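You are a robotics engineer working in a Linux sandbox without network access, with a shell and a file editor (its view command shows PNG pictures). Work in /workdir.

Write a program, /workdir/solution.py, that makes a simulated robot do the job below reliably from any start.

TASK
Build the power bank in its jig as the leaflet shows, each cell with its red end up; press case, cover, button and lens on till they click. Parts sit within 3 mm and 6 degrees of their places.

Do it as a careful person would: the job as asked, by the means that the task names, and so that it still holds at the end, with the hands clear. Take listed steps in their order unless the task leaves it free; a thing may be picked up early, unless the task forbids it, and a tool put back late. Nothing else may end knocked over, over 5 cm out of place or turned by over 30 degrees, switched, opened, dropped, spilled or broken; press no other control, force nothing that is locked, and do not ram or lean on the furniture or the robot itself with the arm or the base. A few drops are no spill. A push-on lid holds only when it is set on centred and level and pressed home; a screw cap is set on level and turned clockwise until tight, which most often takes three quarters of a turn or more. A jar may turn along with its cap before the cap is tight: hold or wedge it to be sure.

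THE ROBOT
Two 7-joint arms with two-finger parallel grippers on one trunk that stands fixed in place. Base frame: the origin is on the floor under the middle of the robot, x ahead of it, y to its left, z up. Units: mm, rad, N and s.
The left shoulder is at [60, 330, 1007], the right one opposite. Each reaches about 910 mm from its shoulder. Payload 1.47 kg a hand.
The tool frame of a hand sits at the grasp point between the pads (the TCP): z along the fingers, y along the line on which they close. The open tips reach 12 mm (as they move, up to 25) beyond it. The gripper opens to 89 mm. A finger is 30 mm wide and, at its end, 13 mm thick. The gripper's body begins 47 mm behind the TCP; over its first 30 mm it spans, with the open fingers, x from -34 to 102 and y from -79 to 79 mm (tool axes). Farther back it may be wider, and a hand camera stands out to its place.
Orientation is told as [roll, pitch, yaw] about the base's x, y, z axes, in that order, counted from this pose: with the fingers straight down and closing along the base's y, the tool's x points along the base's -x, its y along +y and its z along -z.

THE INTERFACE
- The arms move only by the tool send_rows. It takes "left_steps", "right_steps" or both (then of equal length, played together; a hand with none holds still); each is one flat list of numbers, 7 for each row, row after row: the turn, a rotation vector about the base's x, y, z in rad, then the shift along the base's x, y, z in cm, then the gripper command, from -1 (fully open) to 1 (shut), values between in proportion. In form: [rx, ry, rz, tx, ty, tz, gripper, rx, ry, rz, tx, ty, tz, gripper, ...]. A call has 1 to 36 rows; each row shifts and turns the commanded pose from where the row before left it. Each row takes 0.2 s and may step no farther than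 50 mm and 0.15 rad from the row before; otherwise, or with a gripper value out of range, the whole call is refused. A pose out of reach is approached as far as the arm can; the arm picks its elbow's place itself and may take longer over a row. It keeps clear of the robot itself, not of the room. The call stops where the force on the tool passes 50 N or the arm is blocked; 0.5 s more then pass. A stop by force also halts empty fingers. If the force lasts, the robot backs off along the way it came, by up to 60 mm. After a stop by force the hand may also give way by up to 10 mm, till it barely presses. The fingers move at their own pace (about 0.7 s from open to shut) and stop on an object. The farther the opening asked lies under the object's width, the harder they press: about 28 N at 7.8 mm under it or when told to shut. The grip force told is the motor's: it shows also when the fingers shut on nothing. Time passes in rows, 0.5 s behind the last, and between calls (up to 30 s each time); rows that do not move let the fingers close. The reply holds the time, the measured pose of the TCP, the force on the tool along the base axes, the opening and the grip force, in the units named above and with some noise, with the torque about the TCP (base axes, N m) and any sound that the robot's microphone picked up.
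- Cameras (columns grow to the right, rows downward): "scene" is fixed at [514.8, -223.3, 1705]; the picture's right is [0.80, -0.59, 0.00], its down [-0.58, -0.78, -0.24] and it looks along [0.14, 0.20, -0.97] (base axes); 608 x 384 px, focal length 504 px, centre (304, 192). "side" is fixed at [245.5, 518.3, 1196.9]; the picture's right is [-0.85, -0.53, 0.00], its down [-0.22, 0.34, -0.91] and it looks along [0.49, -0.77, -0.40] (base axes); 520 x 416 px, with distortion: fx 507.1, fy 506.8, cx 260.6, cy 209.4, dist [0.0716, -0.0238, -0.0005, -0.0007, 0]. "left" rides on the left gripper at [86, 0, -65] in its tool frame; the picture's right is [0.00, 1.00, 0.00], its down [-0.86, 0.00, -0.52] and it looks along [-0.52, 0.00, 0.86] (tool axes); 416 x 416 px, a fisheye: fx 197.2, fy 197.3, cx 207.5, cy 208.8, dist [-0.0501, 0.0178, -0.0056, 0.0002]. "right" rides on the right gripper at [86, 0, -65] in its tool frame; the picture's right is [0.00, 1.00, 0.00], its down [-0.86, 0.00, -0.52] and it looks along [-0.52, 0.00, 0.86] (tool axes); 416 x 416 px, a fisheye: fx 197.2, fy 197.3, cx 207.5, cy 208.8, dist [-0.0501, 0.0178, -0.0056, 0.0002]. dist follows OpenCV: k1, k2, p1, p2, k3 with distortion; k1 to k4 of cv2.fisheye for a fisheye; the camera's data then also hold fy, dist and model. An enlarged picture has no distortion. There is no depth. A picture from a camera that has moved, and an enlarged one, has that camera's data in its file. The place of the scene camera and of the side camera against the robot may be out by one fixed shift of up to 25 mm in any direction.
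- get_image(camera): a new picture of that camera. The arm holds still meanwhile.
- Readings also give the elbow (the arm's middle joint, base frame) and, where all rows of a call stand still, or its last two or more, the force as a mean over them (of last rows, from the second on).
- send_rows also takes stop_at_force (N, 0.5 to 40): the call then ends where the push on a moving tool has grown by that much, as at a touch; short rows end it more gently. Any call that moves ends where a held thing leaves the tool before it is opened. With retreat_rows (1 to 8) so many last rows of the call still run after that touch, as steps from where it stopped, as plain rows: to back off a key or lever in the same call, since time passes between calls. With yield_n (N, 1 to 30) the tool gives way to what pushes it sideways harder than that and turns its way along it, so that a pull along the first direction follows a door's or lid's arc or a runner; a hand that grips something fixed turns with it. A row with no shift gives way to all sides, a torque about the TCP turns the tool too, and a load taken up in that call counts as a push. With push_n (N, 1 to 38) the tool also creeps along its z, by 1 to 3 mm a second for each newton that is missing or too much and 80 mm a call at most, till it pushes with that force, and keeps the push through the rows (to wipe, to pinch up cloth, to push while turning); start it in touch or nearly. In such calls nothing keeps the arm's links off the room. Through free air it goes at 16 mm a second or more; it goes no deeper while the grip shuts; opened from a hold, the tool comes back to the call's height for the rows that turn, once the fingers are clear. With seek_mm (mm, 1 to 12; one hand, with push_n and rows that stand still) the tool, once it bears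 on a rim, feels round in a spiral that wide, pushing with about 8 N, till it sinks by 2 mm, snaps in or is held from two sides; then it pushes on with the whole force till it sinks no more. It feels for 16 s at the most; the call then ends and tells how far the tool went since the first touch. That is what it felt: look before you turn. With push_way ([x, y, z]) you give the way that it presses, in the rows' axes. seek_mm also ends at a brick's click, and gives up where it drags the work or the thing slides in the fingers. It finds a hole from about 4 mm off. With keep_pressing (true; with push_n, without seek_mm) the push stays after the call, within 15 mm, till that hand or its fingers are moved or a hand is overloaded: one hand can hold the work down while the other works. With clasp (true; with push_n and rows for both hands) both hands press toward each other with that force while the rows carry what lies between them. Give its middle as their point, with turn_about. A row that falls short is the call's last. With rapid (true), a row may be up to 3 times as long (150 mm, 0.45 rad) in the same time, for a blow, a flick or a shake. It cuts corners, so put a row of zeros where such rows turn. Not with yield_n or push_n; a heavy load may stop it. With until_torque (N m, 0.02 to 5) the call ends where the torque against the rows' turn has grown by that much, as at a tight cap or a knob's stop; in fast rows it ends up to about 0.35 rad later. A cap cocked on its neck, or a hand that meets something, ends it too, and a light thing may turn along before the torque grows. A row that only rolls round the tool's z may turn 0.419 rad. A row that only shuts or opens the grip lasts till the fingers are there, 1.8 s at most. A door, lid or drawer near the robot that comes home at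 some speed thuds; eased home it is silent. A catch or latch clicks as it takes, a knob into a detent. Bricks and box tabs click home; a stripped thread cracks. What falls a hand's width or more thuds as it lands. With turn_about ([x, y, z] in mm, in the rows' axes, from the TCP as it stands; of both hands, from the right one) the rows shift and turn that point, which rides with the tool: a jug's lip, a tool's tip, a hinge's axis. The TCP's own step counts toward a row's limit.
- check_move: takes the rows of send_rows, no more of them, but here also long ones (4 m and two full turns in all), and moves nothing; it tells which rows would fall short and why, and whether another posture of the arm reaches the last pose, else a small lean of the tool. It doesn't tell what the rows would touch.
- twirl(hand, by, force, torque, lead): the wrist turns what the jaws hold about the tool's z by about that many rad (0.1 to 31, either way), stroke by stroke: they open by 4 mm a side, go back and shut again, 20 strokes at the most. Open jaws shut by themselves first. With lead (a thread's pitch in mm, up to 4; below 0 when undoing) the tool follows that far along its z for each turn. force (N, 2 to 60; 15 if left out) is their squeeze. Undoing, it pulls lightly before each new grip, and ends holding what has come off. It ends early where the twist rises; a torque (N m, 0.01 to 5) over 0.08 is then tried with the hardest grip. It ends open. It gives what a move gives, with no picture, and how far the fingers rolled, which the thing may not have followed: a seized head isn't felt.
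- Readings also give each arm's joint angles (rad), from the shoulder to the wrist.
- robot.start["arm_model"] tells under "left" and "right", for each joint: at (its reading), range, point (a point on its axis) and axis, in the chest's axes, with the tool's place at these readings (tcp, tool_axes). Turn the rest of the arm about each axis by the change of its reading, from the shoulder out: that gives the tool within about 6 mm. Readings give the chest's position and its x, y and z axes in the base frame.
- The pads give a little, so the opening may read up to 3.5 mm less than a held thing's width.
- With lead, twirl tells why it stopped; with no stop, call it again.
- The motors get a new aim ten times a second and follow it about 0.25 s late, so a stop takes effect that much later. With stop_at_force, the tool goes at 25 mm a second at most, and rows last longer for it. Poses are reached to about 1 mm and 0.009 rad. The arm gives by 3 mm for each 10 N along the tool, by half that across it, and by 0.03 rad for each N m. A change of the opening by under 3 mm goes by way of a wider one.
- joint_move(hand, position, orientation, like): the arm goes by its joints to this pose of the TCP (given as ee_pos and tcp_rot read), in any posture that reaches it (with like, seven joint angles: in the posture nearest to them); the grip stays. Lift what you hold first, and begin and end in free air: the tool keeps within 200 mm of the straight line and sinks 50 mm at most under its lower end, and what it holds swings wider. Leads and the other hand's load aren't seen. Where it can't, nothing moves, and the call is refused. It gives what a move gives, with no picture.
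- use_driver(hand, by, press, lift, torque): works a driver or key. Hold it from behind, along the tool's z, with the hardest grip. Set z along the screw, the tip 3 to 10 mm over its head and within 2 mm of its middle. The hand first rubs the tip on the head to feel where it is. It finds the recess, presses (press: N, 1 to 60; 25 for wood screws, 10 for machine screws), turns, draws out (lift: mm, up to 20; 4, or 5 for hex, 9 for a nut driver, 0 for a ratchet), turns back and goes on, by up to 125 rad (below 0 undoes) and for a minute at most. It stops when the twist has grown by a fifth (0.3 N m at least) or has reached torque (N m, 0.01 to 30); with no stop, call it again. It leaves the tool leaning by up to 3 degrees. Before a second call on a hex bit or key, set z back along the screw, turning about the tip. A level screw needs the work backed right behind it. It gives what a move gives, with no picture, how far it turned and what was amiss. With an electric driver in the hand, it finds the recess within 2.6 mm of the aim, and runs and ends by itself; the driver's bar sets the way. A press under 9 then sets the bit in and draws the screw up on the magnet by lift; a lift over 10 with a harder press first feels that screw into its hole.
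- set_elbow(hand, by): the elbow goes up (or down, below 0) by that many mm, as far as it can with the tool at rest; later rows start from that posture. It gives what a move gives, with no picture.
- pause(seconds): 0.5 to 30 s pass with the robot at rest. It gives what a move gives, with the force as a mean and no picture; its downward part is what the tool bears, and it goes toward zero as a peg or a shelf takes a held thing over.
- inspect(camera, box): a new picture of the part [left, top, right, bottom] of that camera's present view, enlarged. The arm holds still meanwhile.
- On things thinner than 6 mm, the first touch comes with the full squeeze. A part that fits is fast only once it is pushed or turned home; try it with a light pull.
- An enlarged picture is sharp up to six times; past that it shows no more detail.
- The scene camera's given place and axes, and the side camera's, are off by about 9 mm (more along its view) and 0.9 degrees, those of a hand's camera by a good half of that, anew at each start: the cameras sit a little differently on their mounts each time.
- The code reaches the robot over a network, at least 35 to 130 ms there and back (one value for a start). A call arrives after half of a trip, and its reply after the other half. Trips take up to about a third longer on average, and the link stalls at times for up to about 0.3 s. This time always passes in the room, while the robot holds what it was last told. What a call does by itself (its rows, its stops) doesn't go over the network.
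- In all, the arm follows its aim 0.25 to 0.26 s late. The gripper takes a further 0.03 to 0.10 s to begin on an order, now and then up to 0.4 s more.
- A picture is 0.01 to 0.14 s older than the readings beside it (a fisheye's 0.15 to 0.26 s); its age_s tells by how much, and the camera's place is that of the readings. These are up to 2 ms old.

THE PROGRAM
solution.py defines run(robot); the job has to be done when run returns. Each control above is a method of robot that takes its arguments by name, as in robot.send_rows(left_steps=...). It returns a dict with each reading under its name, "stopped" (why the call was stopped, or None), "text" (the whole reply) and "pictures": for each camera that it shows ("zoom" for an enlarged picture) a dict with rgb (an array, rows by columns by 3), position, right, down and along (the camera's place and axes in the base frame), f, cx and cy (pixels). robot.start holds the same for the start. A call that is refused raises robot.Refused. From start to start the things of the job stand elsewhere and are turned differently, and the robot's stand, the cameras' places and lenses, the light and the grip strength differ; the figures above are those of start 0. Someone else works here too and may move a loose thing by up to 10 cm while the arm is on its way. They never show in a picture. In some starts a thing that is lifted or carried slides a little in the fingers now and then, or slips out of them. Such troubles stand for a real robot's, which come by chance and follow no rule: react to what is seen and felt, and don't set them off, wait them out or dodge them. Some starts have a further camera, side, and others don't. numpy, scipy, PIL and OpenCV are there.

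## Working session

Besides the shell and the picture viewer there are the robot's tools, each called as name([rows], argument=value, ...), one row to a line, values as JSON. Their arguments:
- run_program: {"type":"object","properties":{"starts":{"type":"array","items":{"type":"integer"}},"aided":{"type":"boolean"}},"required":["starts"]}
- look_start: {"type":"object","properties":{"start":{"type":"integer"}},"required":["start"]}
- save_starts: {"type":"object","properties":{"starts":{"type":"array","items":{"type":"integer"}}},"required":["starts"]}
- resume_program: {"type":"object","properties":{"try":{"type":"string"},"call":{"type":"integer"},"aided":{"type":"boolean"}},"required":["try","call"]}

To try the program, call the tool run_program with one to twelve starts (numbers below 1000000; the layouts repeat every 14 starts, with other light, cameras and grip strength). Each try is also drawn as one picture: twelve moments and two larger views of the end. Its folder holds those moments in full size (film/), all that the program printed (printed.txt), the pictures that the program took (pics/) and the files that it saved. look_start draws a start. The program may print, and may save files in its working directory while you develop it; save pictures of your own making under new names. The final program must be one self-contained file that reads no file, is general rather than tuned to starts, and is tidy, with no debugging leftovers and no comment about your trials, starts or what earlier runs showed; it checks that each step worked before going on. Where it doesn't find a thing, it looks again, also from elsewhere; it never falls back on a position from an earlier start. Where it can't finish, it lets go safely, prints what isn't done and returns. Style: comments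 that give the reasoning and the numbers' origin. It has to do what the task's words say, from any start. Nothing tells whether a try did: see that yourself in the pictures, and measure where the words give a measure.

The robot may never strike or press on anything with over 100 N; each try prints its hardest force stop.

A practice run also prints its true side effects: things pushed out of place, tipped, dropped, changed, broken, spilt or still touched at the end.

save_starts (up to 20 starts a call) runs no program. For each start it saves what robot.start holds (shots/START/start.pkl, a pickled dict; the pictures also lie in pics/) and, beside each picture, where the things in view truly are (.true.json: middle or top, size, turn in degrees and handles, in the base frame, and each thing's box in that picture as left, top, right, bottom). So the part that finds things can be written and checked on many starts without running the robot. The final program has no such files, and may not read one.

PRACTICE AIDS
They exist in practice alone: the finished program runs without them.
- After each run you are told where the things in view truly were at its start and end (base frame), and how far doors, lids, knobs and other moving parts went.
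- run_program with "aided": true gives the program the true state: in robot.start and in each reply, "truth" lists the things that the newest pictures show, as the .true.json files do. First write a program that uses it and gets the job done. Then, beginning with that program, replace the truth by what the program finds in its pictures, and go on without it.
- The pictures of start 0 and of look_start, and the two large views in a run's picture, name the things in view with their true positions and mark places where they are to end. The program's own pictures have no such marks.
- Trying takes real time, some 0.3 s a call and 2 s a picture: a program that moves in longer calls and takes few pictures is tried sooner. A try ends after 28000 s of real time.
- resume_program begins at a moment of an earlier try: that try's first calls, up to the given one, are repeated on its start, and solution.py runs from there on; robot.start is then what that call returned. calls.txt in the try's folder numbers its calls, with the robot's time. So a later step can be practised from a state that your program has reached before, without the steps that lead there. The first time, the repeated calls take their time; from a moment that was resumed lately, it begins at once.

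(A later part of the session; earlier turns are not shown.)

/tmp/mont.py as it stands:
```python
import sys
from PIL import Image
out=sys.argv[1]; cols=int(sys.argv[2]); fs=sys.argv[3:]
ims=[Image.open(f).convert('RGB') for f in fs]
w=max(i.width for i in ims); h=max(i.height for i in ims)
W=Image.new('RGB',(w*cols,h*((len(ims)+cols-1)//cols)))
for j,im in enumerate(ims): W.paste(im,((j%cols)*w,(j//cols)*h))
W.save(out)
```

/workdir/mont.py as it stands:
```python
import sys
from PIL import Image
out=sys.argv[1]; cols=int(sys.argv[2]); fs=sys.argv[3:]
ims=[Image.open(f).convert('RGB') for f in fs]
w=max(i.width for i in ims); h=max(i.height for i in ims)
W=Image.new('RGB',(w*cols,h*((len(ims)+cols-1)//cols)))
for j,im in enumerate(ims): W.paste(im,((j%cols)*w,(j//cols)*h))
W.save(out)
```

```bash
cd /workdir/runs/004_start0; cat printed.txt | cut -c1-200
```

```text
right n 8 err [-0.6  0.5 -0.4] [ 0.002  0.002 -0.   ] q [2.707, -0.618, -2.138, 1.702, -0.565, 1.143, -2.41] stop None [] t 2.3 real 2.7
[0, 0, 0] (0, 0, 0) 1 0 moved [-0.4 -0.1 -0.1] [ 0.002 -0.004  0.   ] at [ 589.  -124.6  899.5] 3.3 [-0.6, -0.9, 0.4]
[0, 0, 0] (0, 0, 0) 1 0 moved [0.1 0.  0. ] [0. 0. 0.] at [ 589.1 -124.6  899.5] 4.0 [0.6, -0.3, 0.2]
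[0, 0, 0] (0, 0, 0) 1 0 moved [0. 0. 0.] [0. 0. 0.] at [ 589.1 -124.6  899.5] 4.8 [0.2, 0.3, 0.5]
[0, 0, 0] (0, 0, 0) 1 0 moved [0. 0. 0.] [0. 0. 0.] at [ 589.1 -124.6  899.5] 5.5 [0.4, 0.2, 0.1]
pause [ 589.1 -124.6  899.5] [0.004, -0.002, 0.0] [0.2, -1.0, -0.1]
pause [ 589.1 -124.6  899.5] [0.004, -0.002, 0.0] [0.0, 0.8, 0.2]
pause [ 589.1 -124.6  899.5] [0.004, -0.002, 0.0] [0.1, 0.2, 0.6]
[0.3, 0, 0] (0, 0, 0) 1 0 moved [ 0.9 -0.8  0.3] [0. 0. 0.] at [ 590.  -125.4  899.8] 9.4 [1.2, 0.2, -0.3]
[0.3, 0, 0] (0, 0, 0) 1 0 moved [0.5 1.1 0.8] [0. 0. 0.] at [ 590.5 -124.3  900.6] 10.2 [-0.2, -0.7, 0.0]
[0.3, 0, 0] (0, 0, 0) 1 0 moved [ 1.1 -0.8 -0.1] [0. 0. 0.] at [ 591.6 -125.1  900.5] 10.9 [0.7, -0.3, -0.1]
[0.3, 0, 0] (0, 0, 0) 1 0 moved [0. 0. 0.] [0. 0. 0.] at [ 591.6 -125.1  900.5] 11.6 [0.6, 0.6, 0.3]
[0.3, 0, 0] (0, 0, 0) 1 0 moved [0.2 0.8 0.1] [0. 0. 0.] at [ 591.8 -124.3  900.6] 12.4 [1.1, 0.5, -0.3]
[-0.3, 0, 0] (0, 0, 0) 1 0 moved [-0.5 -0.7  0. ] [0. 0. 0.] at [ 591.3 -125.   900.6] 13.1 [-0.2, 0.5, -0.4]
[-0.3, 0, 0] (0, 0, 0) 1 0 moved [-0.7  0.6  0. ] [0. 0. 0.] at [ 590.6 -124.4  900.6] 13.9 [-0.5, 0.0, 0.5]
[-0.3, 0, 0] (0, 0, 0) 1 0 moved [0. 0. 0.] [0. 0. 0.] at [ 590.6 -124.4  900.6] 14.6 [0.0, -0.1, 0.2]
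[-0.3, 0, 0] (0, 0, 0) 1 0 moved [-0.8 -0.2 -0.1] [ 0.    -0.001  0.   ] at [ 589.8 -124.6  900.5] 15.4 [0.0, 0.2, 0.8]
[-0.3, 0, 0] (0, 0, 0) 1 0 moved [ 0.   0.1 -0.1] [-0.     0.001 -0.   ] at [ 589.8 -124.5  900.4] 16.1 [0.5, -0.3, 0.3]
[0, 1, 0] (0, 0, 0) 1 0 moved [-0.8  0.4 -0.1] [0. 0. 0.] at [ 589.  -124.1  900.3] 16.9 [0.1, 0.4, 0.4]
[0, 1, 0] (0, 0, 0) 1 0 moved [0.5 1.1 0.3] [0. 0. 0.] at [ 589.5 -123.   900.6] 17.6 [-0.1, 0.3, -0.1]
[0, 1, 0] (0, 0, 0) 1 0 moved [0.7 0.9 0.1] [0. 0. 0.] at [ 590.2 -122.1  900.7] 18.4 [0.0, -0.4, 0.5]
[0, 1, 0] (0, 0, 0) 1 0 moved [-0.7  1.7 -0.2] [0. 0. 0.] at [ 589.5 -120.4  900.5] 19.1 [0.5, -0.5, 0.3]
[0, -1, 0] (0, 0, 0) 1 3 moved [ 0.8 -0.8  0. ] [0. 0. 0.] at [ 590.3 -121.2  900.5] 20.5 [0.1, 0.6, 0.8]
[0, -1, 0] (0, 0, 0) 1 3 moved [-0.6 -0.9 -1.3] [0. 0. 0.] at [ 589.7 -122.1  899.2] 21.8 [-0.3, 0.1, -0.3]
[0, -1, 0] (0, 0, 0) 1 3 moved [ 0.8 -1.4  0.4] [0. 0. 0.] at [ 590.5 -123.5  899.6] 23.2 [0.2, -0.4, -1.3]
[0, -1, 0] (0, 0, 0) 1 3 moved [-0.8 -1.1  0.1] [0. 0. 0.] at [ 589.7 -124.6  899.7] 24.5 [0.5, 0.2, -1.0]
[0, 0, -5] (0, 0, 0) 1 1 moved [ 0.9 -0.3 -4.2] [0. 0. 0.] at [ 590.6 -124.9  895.5] 25.4 [0.0, -0.2, -0.4]
[0, 0, -5] (0, 0, 0) 1 1 moved [-1.1 -0.1 -5.6] [0. 0. 0.] at [ 589.5 -125.   889.9] 26.4 [-0.6, 0.5, 0.2]
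[0, 0, -5] (0, 0, 0) 1 1 moved [ 0.6  0.7 -4.3] [0. 0. 0.] at [ 590.1 -124.3  885.6] 27.3 [0.7, 0.0, 0.2]
[0, 0, -5] (0, 0, 0) 1 1 moved [-0.1  0.  -5.3] [0. 0. 0.] at [ 590.  -124.3  880.3] 28.3 [0.3, 0.3, 0.0]
[0, 0, 10] (0, 0, 0) 5 0 moved [ 0.4 -0.7  9.7] [ 0.    -0.001  0.   ] at [ 590.4 -125.   890. ] 29.8 [0.3, -0.5, -0.3]
[0, 0, 10] (0, 0, 0) 5 0 moved [-0.1  0.8 10.1] [-0.002  0.001 -0.   ] at [ 590.3 -124.2  900.1] 31.4 [0.6, 0.7, -0.2]
[0, 0, -10] (0, 0, 0) 5 0 moved [ -0.3  -1.2 -10.3] [ 0.002 -0.     0.   ] at [ 590.  -125.4  889.8] 32.9 [1.0, 0.8, -0.5]
[0, 0, -10] (0, 0, 0) 5 0 moved [ 0.4  0.5 -9.3] [0. 0. 0.] at [ 590.4 -124.9  880.5] 34.5 [0.1, -0.4, 0.6]
[0, 0, 0] (0.005, 0, 0) 1 0 moved [-0.3  0.2  0. ] [0. 0. 0.] at [ 590.1 -124.7  880.5] 35.2 [0.5, 0.9, -0.4]
[0, 0, 0] (0.005, 0, 0) 1 0 moved [0.1 0.  0.1] [0. 0. 0.] at [ 590.2 -124.7  880.6] 36.0 [0.1, -0.3, -0.1]
[0, 0, 0] (0, 0, 0.005) 1 0 moved [0. 0. 0.] [0. 0. 0.] at [ 590.2 -124.7  880.6] 36.7 [0.3, -0.1, -0.1]
[0, 0, 0] (0, 0, 0.005) 1 0 moved [-0.1 -0.4 -0.2] [ 0.006 -0.002  0.007] at [ 590.1 -125.1  880.4] 37.5 [0.3, -0.4, 0.6]
[0, 0, 0] (0, 0, 0) 5 0 moved [-0.1  0.1 -0.2] [-0.     0.002 -0.   ] at [ 590.  -125.   880.2] 39.0 [0.3, 0.7, 0.2]
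[0, 0, 0] (0, 0, 0) 5 0 moved [ 0.1 -0.1  0. ] [0. 0. 0.] at [ 590.1 -125.1  880.2] 40.6 [-0.4, -0.6, -0.4]
[0, 0, 0] (0, 0, 0) 5 0 moved [-0.1  0.1  0. ] [0. 0. 0.] at [ 590.  -125.   880.2] 42.1 [0.1, 0.5, -0.3]
[40, 0, 0] (0, 0, 0) 1 0 moved [39.2 -0.8 -0.3] [ 0.002  0.004 -0.   ] at [ 629.2 -125.8  879.9] 42.9 [-0.1, -0.2, 0.2]
[0, 0, 0] (0, 0, 0) 1 0 moved [ 0.  -0.3  0.1] [-0.002 -0.004  0.   ] at [ 629.2 -126.1  880. ] 43.6 [0.6, -0.4, -0.4]
[-40, 0, 0] (0, 0, 0) 1 0 moved [-39.1   1.8  -1. ] [ 0.    -0.002  0.   ] at [ 590.1 -124.3  879. ] 44.5 [0.3, -0.2, 0.7]
[0, 0, 0] (0, 0, 0) 1 0 moved [ 0.2 -0.3 -0.2] [-0.     0.002 -0.   ] at [ 590.3 -124.6  878.8] 45.3 [-0.8, -0.7, -0.6]
[40, 0, 0] (0, 0, 0) 1 0 moved [39.9 -0.4  1.5] [0.002 0.002 0.   ] at [ 630.2 -125.   880.3] 46.0 [0.1, 0.3, 0.1]
[0, 0, 0] (0, 0, 0) 1 0 moved [-0.1 -0.4 -0.3] [-0.002 -0.002 -0.   ] at [ 630.1 -125.4  880. ] 46.8 [0.4, 0.4, 0.6]
[-40, 0, 0] (0, 0, 0) 1 0 moved [-39.6  -0.7  -0.8] [ 0.    -0.003 -0.002] at [ 590.5 -126.1  879.2] 47.5 [-0.9, -1.4, -0.4]
[0, 0, 0] (0, 0, 0) 1 0 moved [0.1 1.1 0.9] [0.001 0.003 0.002] at [ 590.6 -125.   880.1] 48.2 [0.2, 0.4, 0.0]
```

```bash
cd /workdir
cat > dev0.py <<'EOF'
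import numpy as np, pickle, time
from scipy.spatial.transform import Rotation as Rot
from PIL import Image
R0=np.diag([-1.,1,-1])
def rpy2R(r): return Rot.from_euler('xyz',r).as_matrix()@R0
MOUNT_P=np.array([86,0,-65.]); a_=np.arctan2(0.5167,0.8561)
MOUNT_R=np.array([[0,1,0],[-np.cos(a_),0,-np.sin(a_)],[-np.sin(a_),0,np.cos(a_)]]).T
def fish(pic,Xc):
    r=np.hypot(Xc[:,0],Xc[:,1]); th=np.arctan2(r,Xc[:,2]); k=pic['dist']
    d=th*(1+k[0]*th**2+k[1]*th**4+k[2]*th**6+k[3]*th**8)/np.maximum(r,1e-9)
    return np.c_[pic['f']*Xc[:,0]*d+pic['cx'],pic['fy']*Xc[:,1]*d+pic['cy']]
class A:
    def __init__(s,robot):
        s.r=robot; s.last=robot.start; s.g={'left':-1,'right':-1}; s.log=[]
        s.cmd={h:s.pose(h) for h in s.g}
        s.fe=dict(f=197.2,fy=197.3,cx=207.5,cy=208.8,dist=[-0.0501,0.0178,-0.0056,0.0002])
    def pose(s,h): return np.array(s.last[h+'_ee_pos']), rpy2R(s.last[h+'_tcp_rot'])
    def go(s,h,p,R=None,g=None,step=40,still=1,**kw):
        p0,Ra=s.cmd[h]; p=np.array(p,float)
        if R is None: R=Ra
        if g is not None: s.g[h]=g
        rv=Rot.from_matrix(R@Ra.T).as_rotvec(); d=np.array(p)-p0
        n=int(max(1,np.ceil(np.linalg.norm(d)/step),np.ceil(np.linalg.norm(rv)/0.14)))
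        rows=[*(rv/n),*(d/n/10),s.g[h]]*n+[0,0,0,0,0,0,s.g[h]]*still
        t=time.time()
        s.last=s.r.send_rows(**{h+'_steps':[float(v) for v in rows]},**kw)
        p1,R1=s.pose(h)
        e=np.linalg.norm(p1-p); er=np.linalg.norm(Rot.from_matrix(R1@R.T).as_rotvec())
        s.cmd[h]=(p,R) if e<2.5 and er<0.02 and not s.last['stopped'] else (p1,R1)
        print(h,'at',p1,'err',np.round(p1-p,1),'%.3f'%er,'q',s.last[h+'_joint angles'],'F',s.last[h+'_force'],'w',s.last[h+'_opening'],'stop',s.last['stopped'],'t',s.last['time'])
        return s.last
    def zoom(s,cam,box,name):
        r=s.r.inspect(camera=cam,box=[float(v) for v in box]); p=r['pictures']['zoom']
        Image.fromarray(p['rgb']).save(name+'.png')
        s.log.append(dict(name=name,cam=cam,pic=p,pose=s.pose(cam) if cam in s.g else None,last={k:v for k,v in s.last.items() if k not in('pictures','arm_model')}))
        pickle.dump(s.log,open('log.pkl','wb'))
        return r
    def look(s,h,c,half,name):
        p,R=s.pose(h); C=p+R@MOUNT_P; Rc=R@MOUNT_R
        X=np.array(c)+np.array([[i,j,k] for i in(-1,1) for j in (-1,1) for k in (-1,1)])*half
        uv=fish(s.fe,(X-C)@Rc); lo=np.clip(uv.min(0),0,415); hi=np.clip(uv.max(0),0,415)
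        return s.zoom(h,[*lo,*hi],name)
def ori(yaw,tilt=0,roll=0):
    return Rot.from_euler('z',np.radians(yaw)).as_matrix()@Rot.from_euler('y',-np.radians(tilt)).as_matrix()@Rot.from_euler('x',np.radians(roll)).as_matrix()@R0
EOF
cat dev0.py > solution.py; cat >> solution.py <<'EOF'
def run(robot):
    a=A(robot)
    C=[687,-134,806]; H=[40,92,3]; J=[585,-127,748]; JH=[42,66,6]
    i=0
    for p,o in [([660,-135,900],(0,0)),([680,-135,960],(0,0)),([700,-135,880],(0,20)),([690,-135,900],(0,-15)),([685,-150,900],(-45,0)),([685,-170,900],(-90,0)),([685,-170,900],(-90,0,15)),([660,-150,900],(-135,0)),([640,-135,900],(-180,0)),([640,-135,920],(-180,-20)),([660,-100,900],(-225,0)),([670,-100,900],(-270,0))]:
        a.go('right',p,ori(*o)); a.look('right',C,H,f'rc{i}'); i+=1
    i=0
    for p,o in [([585,-110,860],(-270,0)),([560,-127,850],(-180,0)),([585,-150,850],(-90,0)),([620,-127,850],(0,0)),([570,-127,820],(0,0))]:
        a.go('right',p,ori(*o)); a.look('right',J,JH,f'rj{i}')
        a.look('right',[585,-175,748],[34,20,6],f'rja{i}'); i+=1
    a.go('right',[590,-200,900],ori(0))
    for nm,c,hz in [('grey',[593,-289,748],12),('red',[663,-306,745],3),('case',[738,-300,774],38)]:
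        for k,(dx,dy,yaw) in enumerate([(20,0,0),(0,-20,-90),(-40,0,-180),(0,-20,-90)][:3]):
            a.go('right',[c[0]+dx,c[1]+dy,860],ori(yaw)); a.look('right',c,[30,52,hz],f'{nm}{k}')
        a.go('right',[c[0],c[1],870],ori(-90))
    a.go('right',[720,-180,880],ori(-180,-20)); a.look('right',[777,-152,742],[35,56,3],'cover0')
    a.go('right',[740,-200,860],ori(-90,0)); a.look('right',[777,-152,742],[35,56,3],'cover1')
    a.go('right',[500,-300,950],ori(0))
    i=0
    for p,o in [([600,0,900],(0,0)),([600,-50,930],(-25,0)),([620,-20,900],(90,0)),([600,-30,900],(150,0)),([620,-40,900],(150,-20)),([620,-20,900],(90,-20))]:
        a.go('left',p,ori(*o)); a.look('left',C,H,f'lc{i}'); i+=1
    for nm,c,hz in [('blue',[573,61,745],3),('black',[672,61,747],11),('yellow',[743,60,745],3)]:
        for k,(dx,dy,yaw) in enumerate([(-40,0,180),(-20,20,90),(0,0,0)]):
            a.go('left',[min(c[0]+dx,715),c[1]+dy,840],ori(yaw)); a.look('left',c,[36,54,hz],f'{nm}{k}')
        a.go('left',[min(c[0],700),c[1],850],ori(90))
    a.go('left',[740,60,860],ori(160,-25)); a.look('left',[825,23,742],[40,54,5],'board0')
    a.go('left',[780,40,830],ori(160,-35)); a.look('left',[825,23,742],[40,54,5],'board1')
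    a.go('left',[700,60,900],ori(90))
    a.go('left',[560,0,900],ori(0))
    r=robot.get_image(camera='scene')
EOF
```

```text
(no output)
```

run_program(starts=[0])

```text
start 0: the program ran to its end; ended at 155 s after 106 calls; force stops 0; side effects: none; picture: runs/005_start0/film.png
truly, at the start (base frame, mm): blue contact plate middle [573.0, 61.0, 745.0], turned -84.0 degrees; grey cell spacer middle [593.0, -289.0, 748.0], turned -92.0 degrees; round cell middle [707.0, -58.0, 773.0], turned -87.0 degrees; round cell middle [710.0, -108.0, 773.0], turned -87.0 degrees; round cell middle [712.0, -157.0, 773.0], turned -87.0 degrees; round cell middle [715.0, -207.0, 773.0], turned -87.0 degrees; round cell middle [659.0, -60.0, 773.0], turned -87.0 degrees; round cell middle [662.0, -110.0, 773.0], turned -87.0 degrees; round cell middle [665.0, -160.0, 773.0], turned -87.0 degrees; round cell middle [667.0, -210.0, 773.0], turned -87.0 degrees; black cell spacer middle [672.0, 61.0, 747.0], turned -107.0 degrees; red contact plate middle [663.0, -306.0, 745.0], turned -85.0 degrees; insulating plate middle [743.0, 60.0, 745.0], turned -90.0 degrees; power board middle [825.0, 23.0, 742.0], turned -112.0 degrees; orange case middle [738.0, -300.0, 774.0], turned -94.0 degrees; top cover middle [777.0, -152.0, 740.0], turned -95.0 degrees
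truly, at the end (base frame, mm): blue contact plate middle [573.0, 61.0, 745.0], turned -84.0 degrees; grey cell spacer middle [593.0, -289.0, 748.0], turned -92.0 degrees; round cell middle [707.0, -58.0, 773.0], turned -87.0 degrees; round cell middle [710.0, -108.0, 773.0], turned -87.0 degrees; round cell middle [712.0, -157.0, 773.0], turned -87.0 degrees; round cell middle [715.0, -207.0, 773.0], turned -87.0 degrees; round cell middle [659.0, -60.0, 773.0], turned -87.0 degrees; round cell middle [662.0, -110.0, 773.0], turned -87.0 degrees; round cell middle [665.0, -160.0, 773.0], turned -87.0 degrees; round cell middle [667.0, -210.0, 773.0], turned -87.0 degrees; black cell spacer middle [672.0, 61.0, 747.0], turned -107.0 degrees; red contact plate middle [663.0, -306.0, 745.0], turned -85.0 degrees; insulating plate middle [743.0, 60.0, 745.0], turned -90.0 degrees; power board middle [825.0, 23.0, 742.0], turned -112.0 degrees; orange case middle [738.0, -300.0, 774.0], turned -94.0 degrees; top cover middle [777.0, -152.0, 740.0], turned -95.0 degrees
396] F [-0.4, 0.1, 0.7] w 88.7 stop None t 103.4
left at [533.6  60.6 839.5] err [ 0.6 -0.4 -0.5] 0.003 q [1.145, 0.504, -0.705, 1.888, 0.414, 0.899, 0.241] F [-0.2, 0.4, 0.3] w 88.7 stop None t 106.9
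left at [554.8  81.2 840.4] err [1.8 0.2 0.4] 0.004 q [0.829, 0.457, -0.407, 1.855, 0.227, 0.878, -1.253] F [0.5, -0.6, 0.5] w 88.7 stop None t 110.3
left at [574.4  60.4 839.2] err [ 1.4 -0.6 -0.8] 0.005 q [0.604, 0.513, -0.14, 1.728, 0.082, 0.911, -2.709] F [-0.2, -0.3, -0.3] w 88.7 stop None t 113.8
left at [574.2  60.4 849.6] err [ 1.2 -0.6 -0.4] 0.007 q [0.848, 0.534, -0.435, 1.716, 0.269, 0.953, -1.257] F [-0.4, 0.0, 0.3] w 88.7 stop None t 117.3
left at [634.   60.6 839.7] err [ 2.  -0.4 -0.3] 0.005 q [0.899, 0.796, -0.654, 1.421, 0.515, 1.1, 0.157] F [-1.4, -0.3, -1.0] w 88.7 stop None t 120.4
left at [654.5  81.6 840.1] err [2.5 0.6 0.1] 0.005 q [0.663, 0.763, -0.382, 1.361, 0.298, 1.079, -1.333] F [-0.8, -0.2, -0.2] w 88.7 stop None t 123.9
left at [672.6  61.  839.4] err [ 0.6  0.  -0.6] 0.005 q [0.457, 0.829, -0.068, 1.194, 0.054, 1.121, -2.759] F [0.6, 0.2, -0.2] w 88.7 stop None t 127.3
left at [672.4  60.8 849.2] err [ 0.4 -0.2 -0.8] 0.007 q [0.649, 0.85, -0.38, 1.183, 0.304, 1.159, -1.304] F [0.5, 0.1, -0.4] w 88.7 stop None t 130.8
left at [703.6  60.1 839.9] err [ 0.6  0.1 -0.1] 0.005 q [0.651, 1.052, -0.555, 0.899, 0.497, 1.3, 0.206] F [0.5, 0.4, 0.0] w 88.7 stop None t 133.9
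left at [714.8  80.3 840. ] err [-0.2  0.3  0. ] 0.004 q [0.52, 1.023, -0.332, 0.887, 0.293, 1.267, -1.318] F [-0.2, 0.1, 0.5] w 88.7 stop None t 137.5
left at [715.6  59.4 839.4] err [ 0.6 -0.6 -0.6] 0.003 q [0.428, 1.079, -0.087, 0.752, 0.079, 1.314, -2.779] F [0.5, 0.5, 0.7] w 88.7 stop None t 140.9
left at [700.2  59.1 850.5] err [ 0.2 -0.9  0.5] 0.004 q [0.571, 0.977, -0.346, 0.941, 0.298, 1.26, -1.29] F [0.0, -0.3, -0.1] w 88.7 stop None t 144.4
left at [742.   59.3 860.1] err [ 2.  -0.7  0.1] 0.004 q [0.789, 0.833, -0.552, 1.415, 0.623, 0.606, -0.321] F [0.5, 0.1, 1.2] w 88.7 stop None t 147.1
left at [779.9  39.2 829.4] err [-0.1 -0.8 -0.6] 0.008 q [0.747, 0.974, -0.48, 1.328, 0.759, 0.367, -0.405] F [-0.7, -0.7, -0.3] w 88.7 stop None t 148.6
left at [700.6  60.8 899.3] err [ 0.6  0.8 -0.7] 0.002 q [0.539, 0.963, -0.325, 0.819, 0.271, 1.393, -1.271] F [-0.1, 0.3, -1.0] w 88.7 stop None t 151.6
left at [ 5.602e+02 -5.000e-01  8.995e+02] err [ 0.2 -0.5 -0.5] 0.003 q [0.641, 0.494, -0.072, 1.571, 0.042, 1.077, -2.585] F [-0.2, 0.4, -1.0] w 88.7 stop None t 154.8
```

```bash
cd /workdir/runs/005_start0; grep -v "err \[ *-\?0\.[0-9]* *-\?0\.[0-9]* *-\?0\.[0-9]*\]" printed.txt | cut -c1-130 | head -24; python3 /tmp/mont.py /tmp/a.png 4 rc0.png rc2.png rc5.png rc8.png rc9.png rc11.png lc1.png lc4.png; python3 /tmp/mont.py /tmp/b.png 3 rj0.png rj1.png rj2.png rj3.png rj4.png rja0.png rja2.png rja3.png rja4.png
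```

```text
right at [ 659.7 -132.8  899.1] err [-0.3  2.2 -0.9] 0.002 q [2.854, -0.826, -2.208, 1.349, -0.661, 1.288, -2.473] F [0.4, -0.3, -
right at [ 679.8 -133.9  960.6] err [-0.2  1.1  0.6] 0.002 q [2.944, -0.859, -2.194, 1.084, -0.663, 1.485, -2.534] F [-0.6, -0.9, 
right at [ 700.3 -133.8  879.4] err [ 0.3  1.2 -0.6] 0.006 q [2.77, -0.773, -2.229, 1.6, -0.963, 0.86, -2.258] F [-0.1, -0.1, -0.2
right at [ 693.1 -135.1  895.6] err [ 3.1 -0.1 -4.4] 0.115 q [3.068, -1.196, -1.977, 0.705, -0.948, 1.735, -2.564] F [0.3, 0.0, 0.
right at [ 683.6 -149.1  900.6] err [-1.4  0.9  0.6] 0.004 q [2.777, -1.054, -1.915, 1.204, -0.967, 1.471, -1.642] F [0.0, -0.7, -
right at [ 683.8 -168.6  900.5] err [-1.2  1.4  0.5] 0.006 q [2.747, -0.997, -1.983, 1.243, -0.894, 1.426, -0.901] F [-0.6, 0.7, -
right at [ 658.3 -149.   900.2] err [-1.7  1.   0.2] 0.005 q [2.744, -0.887, -2.054, 1.379, -0.787, 1.335, -0.08] F [-0.6, 0.1, 0.
right at [ 638.6 -134.2  901. ] err [-1.4  0.8  1. ] 0.007 q [2.779, -0.78, -2.149, 1.466, -0.67, 1.262, 0.7] F [-0.3, 0.2, -0.3] 
right at [ 638.2 -134.7  920.4] err [-1.8  0.3  0.4] 0.006 q [2.616, -0.532, -2.121, 1.848, -0.826, 0.815, 0.881] F [0.0, 0.8, -0.
right at [659.3 -98.6 899.2] err [-0.7  1.4 -0.8] 0.008 q [2.979, -0.833, -2.292, 1.278, -0.618, 1.297, 1.461] F [-0.1, 0.4, -0.7]
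right at [669.5 -99.3 901.1] err [-0.5  0.7  1.1] 0.006 q [2.997, -0.873, -2.281, 1.206, -0.641, 1.333, 2.236] F [0.0, -0.1, 0.3] 
right at [ 584.  -109.   861.3] err [-1.   1.   1.3] 0.008 q [2.756, -0.674, -2.175, 1.737, -0.627, 1.073, 2.36] F [0.1, 0.7, -0.5
right at [ 559.9 -125.6  850.4] err [-0.1  1.4  0.4] 0.004 q [2.519, -0.82, -1.897, 1.857, -0.866, 1.14, 0.939] F [0.4, -0.1, -0.2
right at [ 584.6 -148.1  850.7] err [-0.4  1.9  0.7] 0.007 q [2.459, -1.038, -1.754, 1.766, -1.066, 1.318, -0.611] F [0.3, 0.0, 0.
right at [ 619.4 -125.7  849.8] err [-0.6  1.3 -0.2] 0.005 q [2.59, -1.204, -1.691, 1.56, -1.199, 1.464, -2.18] F [-0.8, -0.4, 0.7
right at [ 569.3 -126.3  821.5] err [-0.7  0.7  1.5] 0.004 q [2.473, -1.216, -1.676, 1.801, -1.243, 1.396, -2.061] F [1.3, 0.2, -0
right at [ 590.1 -199.5  901.4] err [0.1 0.5 1.4] 0.005 q [2.314, -1.129, -1.546, 1.745, -1.131, 1.515, -2.232] F [0.8, -0.2, -0.3
right at [ 612.7 -286.4  862.4] err [-0.3  2.6  2.4] 0.004 q [2.18, -1.203, -1.597, 1.745, -1.21, 1.482, -2.382] F [0.2, -1.0, 0.3
right at [ 592.6 -311.7  858.5] err [-0.4 -2.7 -1.5] 0.007 q [2.084, -1.031, -1.691, 1.852, -1.072, 1.333, -0.874] F [-0.9, 0.1, 0
right at [ 553.4 -288.5  858.7] err [ 0.4  0.5 -1.3] 0.003 q [2.035, -0.756, -1.768, 2.037, -0.852, 1.108, 0.67] F [-0.2, 0.7, 0.0
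right at [ 593.3 -287.   869.4] err [ 0.3  2.  -0.6] 0.007 q [2.122, -1.023, -1.674, 1.84, -1.052, 1.342, -0.834] F [-0.3, 0.3, -0
right at [ 683.5 -304.1  858.8] err [ 0.5  1.9 -1.2] 0.010 q [2.384, -1.232, -1.695, 1.391, -1.21, 1.517, -2.532] F [0.8, -0.1, -1
right at [ 663.2 -325.3  860. ] err [0.2 0.7 0. ] 0.003 q [2.286, -1.108, -1.778, 1.525, -1.094, 1.405, -0.99] F [1.0, 0.8, -0.5] 
right at [ 622.5 -305.3  858.7] err [-0.5  0.7 -1.3] 0.007 q [2.229, -0.904, -1.873, 1.74, -0.929, 1.23, 0.613] F [0.7, 1.0, 0.3] 
```

View /tmp/a.png

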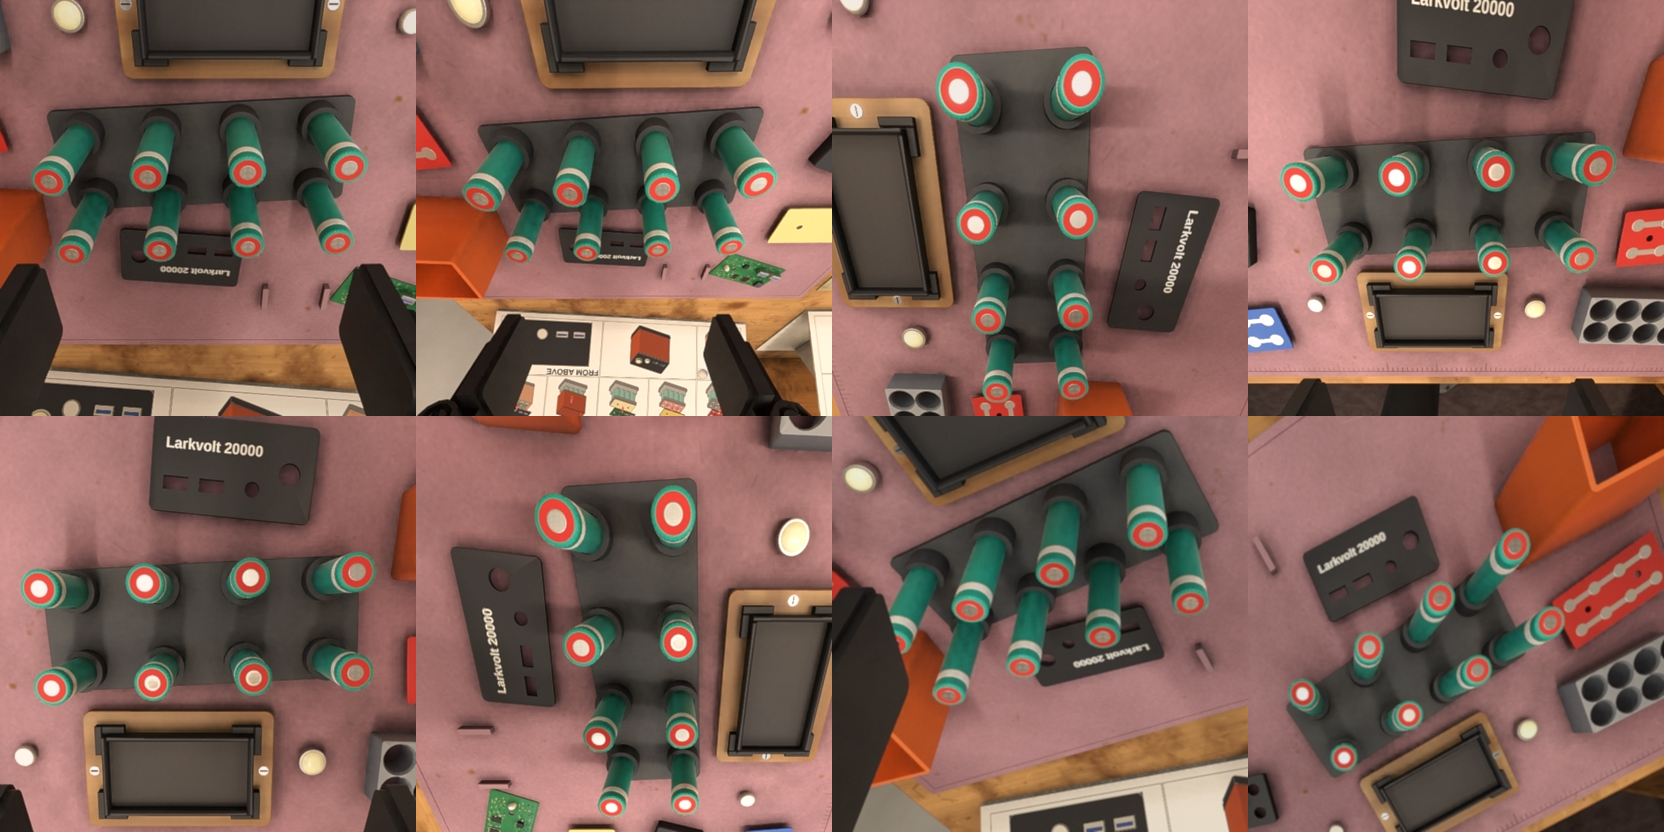

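View /tmp/b.png

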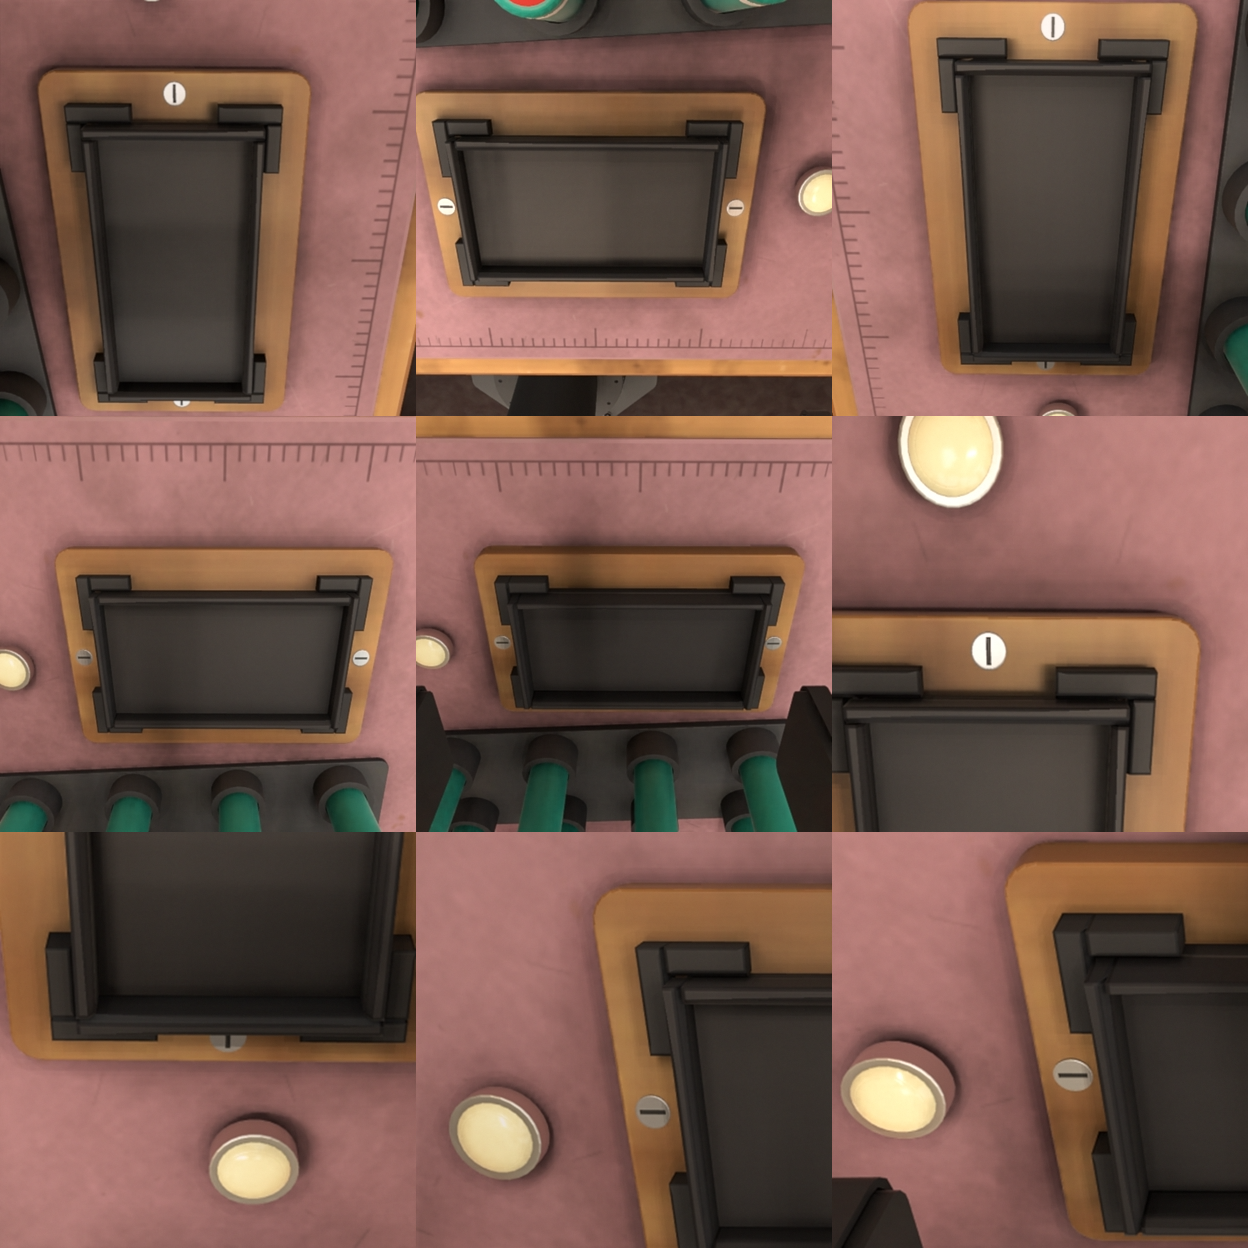

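```bash
cd /workdir/runs/005_start0; python3 /tmp/mont.py /tmp/a.png 4 grey0.png grey2.png red0.png red1.png case0.png case2.png cover0.png cover1.png; python3 /tmp/mont.py /tmp/b.png 4 blue0.png blue1.png black0.png black2.png yellow0.png yellow2.png board0.png board1.png
```

```text
(no output)
```

View /tmp/a.png

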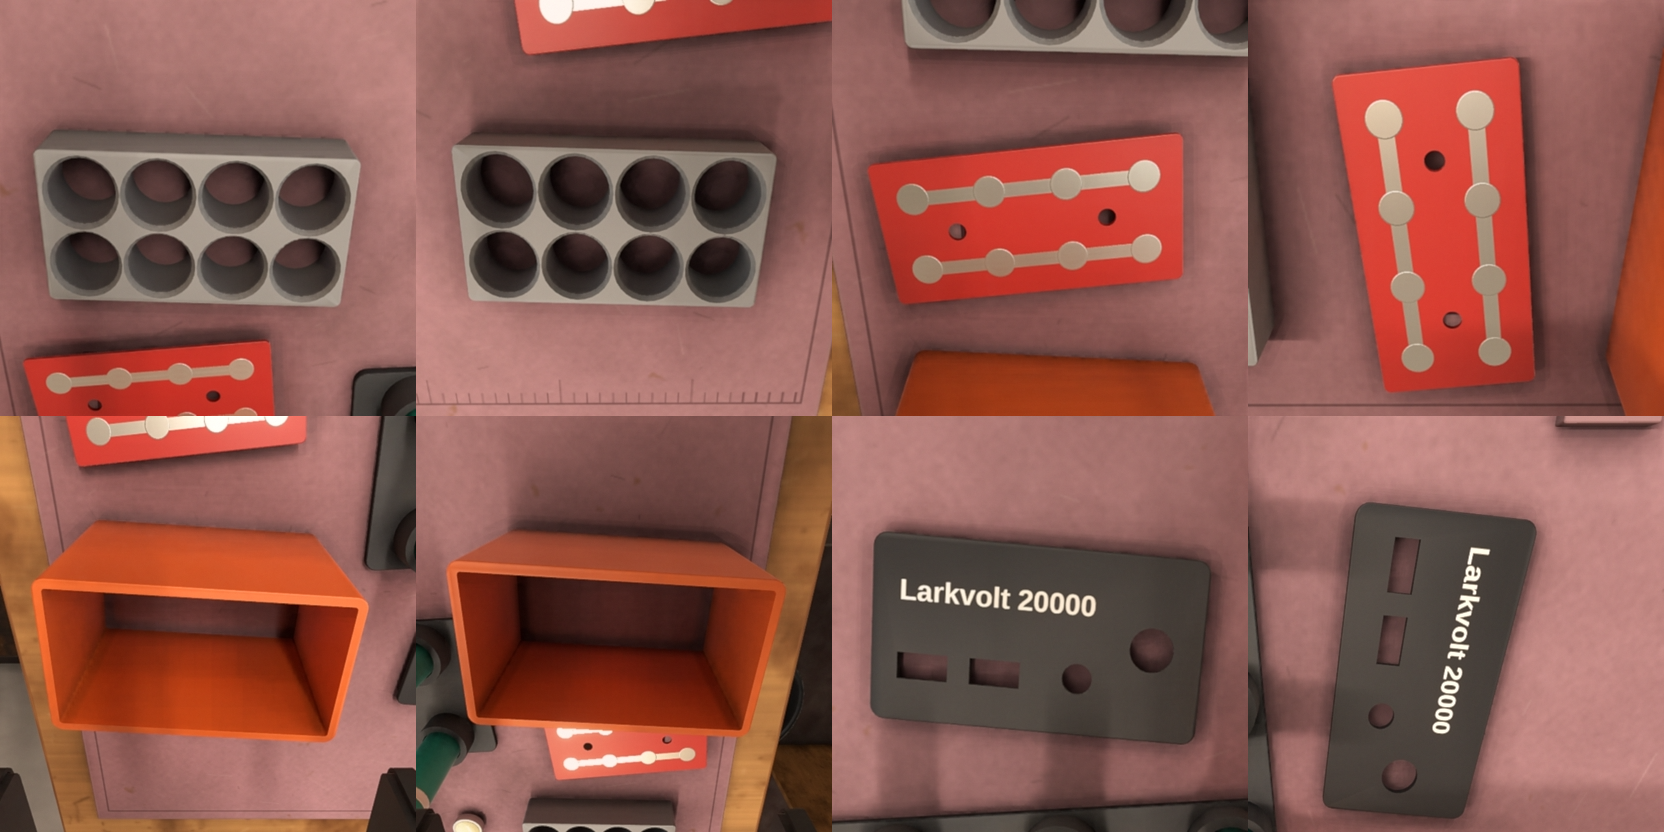

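View /tmp/b.png

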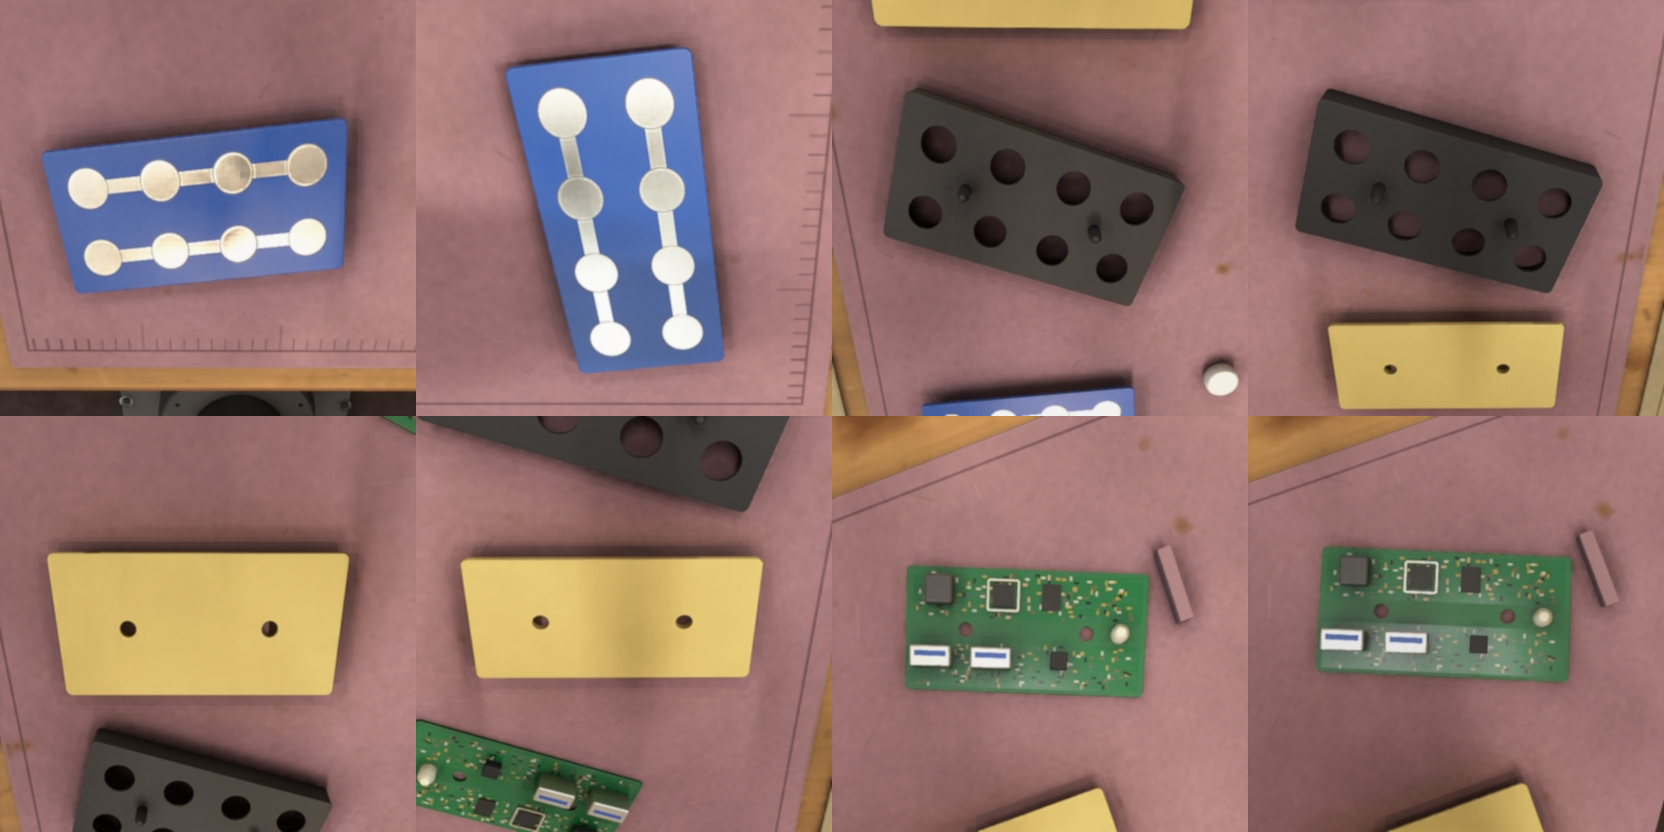

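```bash
cd /workdir; cat > cal0.py <<'EOF'
import numpy as np, pickle, cv2
from scipy.spatial.transform import Rotation as Rot
from scipy.optimize import least_squares
from scipy import ndimage as ndi
np.set_printoptions(precision=3,suppress=True,linewidth=160)
class View:
    def __init__(s,pic,corr=np.zeros(6)):
        s.img=pic['rgb'].astype(np.float32); s.f=pic['f']; s.c=np.array([pic['cx'],pic['cy']])
        R=np.c_[pic['right'],pic['down'],pic['along']]; u,_,vt=np.linalg.svd(R); s.R0=u@vt; s.C0=np.array(pic['position'],float); s.set(corr)
    def set(s,c):
        s.R=s.R0@Rot.from_rotvec(c[3:6]).as_matrix(); s.C=s.C0+s.R0@c[:3]
        s.k=1+(c[6] if len(c)>6 else 0); s.o=(c[7] if len(c)>7 else 0)
    def proj(s,X):
        Y=(X-s.C)@s.R; return Y[...,:2]/Y[...,2:]*s.f*s.k+s.c+s.o
    def at(s,uv):
        sh=uv.shape[:-1]; m=uv.reshape(-1,sh[-1],2).astype(np.float32)
        return cv2.remap(s.img,m[...,0],m[...,1],cv2.INTER_LINEAR,borderMode=cv2.BORDER_CONSTANT).reshape(*sh,3)
    def ortho(s,c,hx,hy,res):
        gx,gy=np.meshgrid(np.arange(hx,-hx-1e-6,-res),np.arange(hy,-hy-1e-6,-res),indexing='ij')
        X=np.stack([gx+c[0],gy+c[1],0*gx+c[2]],-1)
        return s.at(s.proj(X)),X
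def ring(v,c,rad=16):
    im,X=v.ortho(c,rad,rad,0.2)
    red=(im[...,0]-im[...,1])/(im[...,0]+im[...,1]+1)
    m=ndi.binary_fill_holes(red>0.35); lab,n=ndi.label(m)
    best=None
    for i in range(1,n+1):
        A=(lab==i); a=A.sum()*0.04
        if 100<a<220:
            p=X[A].mean(0)
            if best is None or np.linalg.norm(p-c)<np.linalg.norm(best-c): best=p
    if best is None: return None
    p=best; ang=np.linspace(0,2*np.pi,48,endpoint=False); d=np.c_[np.cos(ang),np.sin(ang),0*ang]
    rr=np.arange(5.5,8.5,0.05)
    for it in range(2):
        P=v.at(v.proj(p+d[:,None]*rr[None,:,None])); f=ndi.gaussian_filter1d(P[...,0]-P[...,1],4,axis=1,order=1)
        r=rr[f.argmin(1)]
        A=np.c_[d[:,:2],np.ones(48)]; x=np.linalg.lstsq(A,r,rcond=None)[0]; p=p+[x[0],x[1],0]
    return p,x[2],np.std(r-A@x)
if __name__=='__main__':
    L=pickle.load(open('runs/005_start0/log.pkl','rb'))
    cells=np.array([(707, -58), (710, -108), (712, -157), (715, -207), (659, -60), (662, -110), (665, -160), (667, -210)],float)
    cells=np.c_[cells,np.full(8,806.)]
    out={}
    for pre in ('rc','lc'):
        Vs=[View(l['pic']) for l in L if l['name'].startswith(pre)]
        X=cells.copy(); c=np.zeros(6)
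        for it in range(2):
            obs=[]
            for i,v in enumerate(Vs):
                for j in range(8):
                    r=ring(v,X[j])
                    if r and r[2]<0.15: obs.append((i,j,v.proj(r[0]),r[1]))
            def res(x,nc):
                for v in Vs: v.set(x[:nc])
                P=x[nc:].reshape(8,3)
                return np.concatenate([(Vs[i].proj(P[j])-uv)*np.linalg.norm(P[j]-Vs[i].C)/Vs[i].f for i,j,uv,_ in obs])
            for nc in ((8,7,6) if it else (6,)):
                s=least_squares(res,np.r_[np.zeros(nc),X.ravel()],args=(nc,),x_scale='jac')
                e=res(s.x,nc).reshape(-1,2); print(pre,len(obs),'nc',nc,'rms mm',e.std(),s.x[:3],s.x[3:nc]*1000,'z',s.x[nc:].reshape(8,3)[:,2].mean())
            c=s.x[:6]; X=s.x[6:].reshape(8,3)
        print(X.T); print('rad',np.median([o[3] for o in obs]))
        ii=np.array([o[0] for o in obs])
        print(np.array([e[ii==i].mean(0) for i in range(len(Vs))]).T)
        print(np.linalg.norm(X[0]-X[3]),np.linalg.norm(X[4]-X[7]),np.linalg.norm(X[:4]-X[4:],axis=1))
        out['right' if pre=='rc' else 'left']=c
    pickle.dump(out,open('cal_s0.pkl','wb'))
EOF
python3 cal0.py
```

```text
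rc 94 nc 6 rms mm 0.5483275180147634 [ 3.823  0.35  -6.338] [ 5.469 -1.758 -6.921] z 806.1106416901694
rc 93 nc 8 rms mm 0.534575876943867 [ 2.97  -0.195 -5.32 ] [    5.58     -1.263    -8.983    -9.21  -1522.277] z 806.8083537165178
rc 93 nc 7 rms mm 0.5447879373408142 [ 3.829  0.38  -5.508] [ 5.238 -1.714 -7.136 -7.275] z 806.271852661531
rc 93 nc 6 rms mm 0.5487107364901876 [ 3.819  0.331 -6.303] [ 5.3   -1.656 -7.587] z 806.1988132728573
[[ 706.778  709.714  712.698  715.788  658.844  661.864  664.886  667.885]
 [ -57.646 -107.607 -157.373 -207.26   -60.601 -110.487 -160.252 -210.106]
 [ 805.853  805.98   806.394  806.216  806.001  806.348  806.458  806.34 ]]
rad 7.1156249999999925
[[ 1.253 -0.092  0.332 -1.632 -0.286  0.067  0.206 -0.062 -0.072  0.149  0.324 -0.093]
 [ 0.014 -0.173  0.288  0.899 -0.705 -0.312  0.137 -0.158 -0.105 -0.     0.543 -0.319]]
149.88554247310992 149.77937844631518 [48.025 47.938 47.899 47.988]
lc 36 nc 6 rms mm 0.2079259053448206 [ 2.405  1.039 -4.116] [-6.239  4.956 -0.833] z 800.5266611861139
lc 34 nc 8 rms mm 0.16899442719767718 [ 2.477  0.825 -3.522] [  -6.034    4.393   -6.517   -1.853 -189.888] z 800.597004957215
lc 34 nc 7 rms mm 0.1691992227259273 [ 2.601  0.949 -3.501] [-5.964  4.327 -6.556 -1.644] z 800.5774368738437
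lc 34 nc 6 rms mm 0.17130482546881506 [ 2.516  0.76  -3.592] [-6.546  4.561 -6.258] z 800.363858015193
[[ 709.29   712.212  715.033  717.889  660.148  663.133  666.077  669.093]
 [ -58.421 -109.457 -160.438 -211.43   -61.239 -112.244 -163.344 -214.7  ]
 [ 799.948  800.389  800.739  800.846  800.044  800.469  800.397  800.079]]
rad 7.265104166666657
[[ 0.202 -0.077  0.106    nan -0.052 -0.074]
 [ 0.26  -0.051 -0.14     nan  0.077 -0.04 ]]
153.25331310339791 153.72117354112856 [49.223 49.159 49.042 48.912]/workdir/cal0.py:64: RuntimeWarning: Mean of empty slice.
  print(np.array([e[ii==i].mean(0) for i in range(len(Vs))]).T)
numpy/_core/_methods.py:136: RuntimeWarning: invalid value encountered in divide
  ret = um.true_divide(
```

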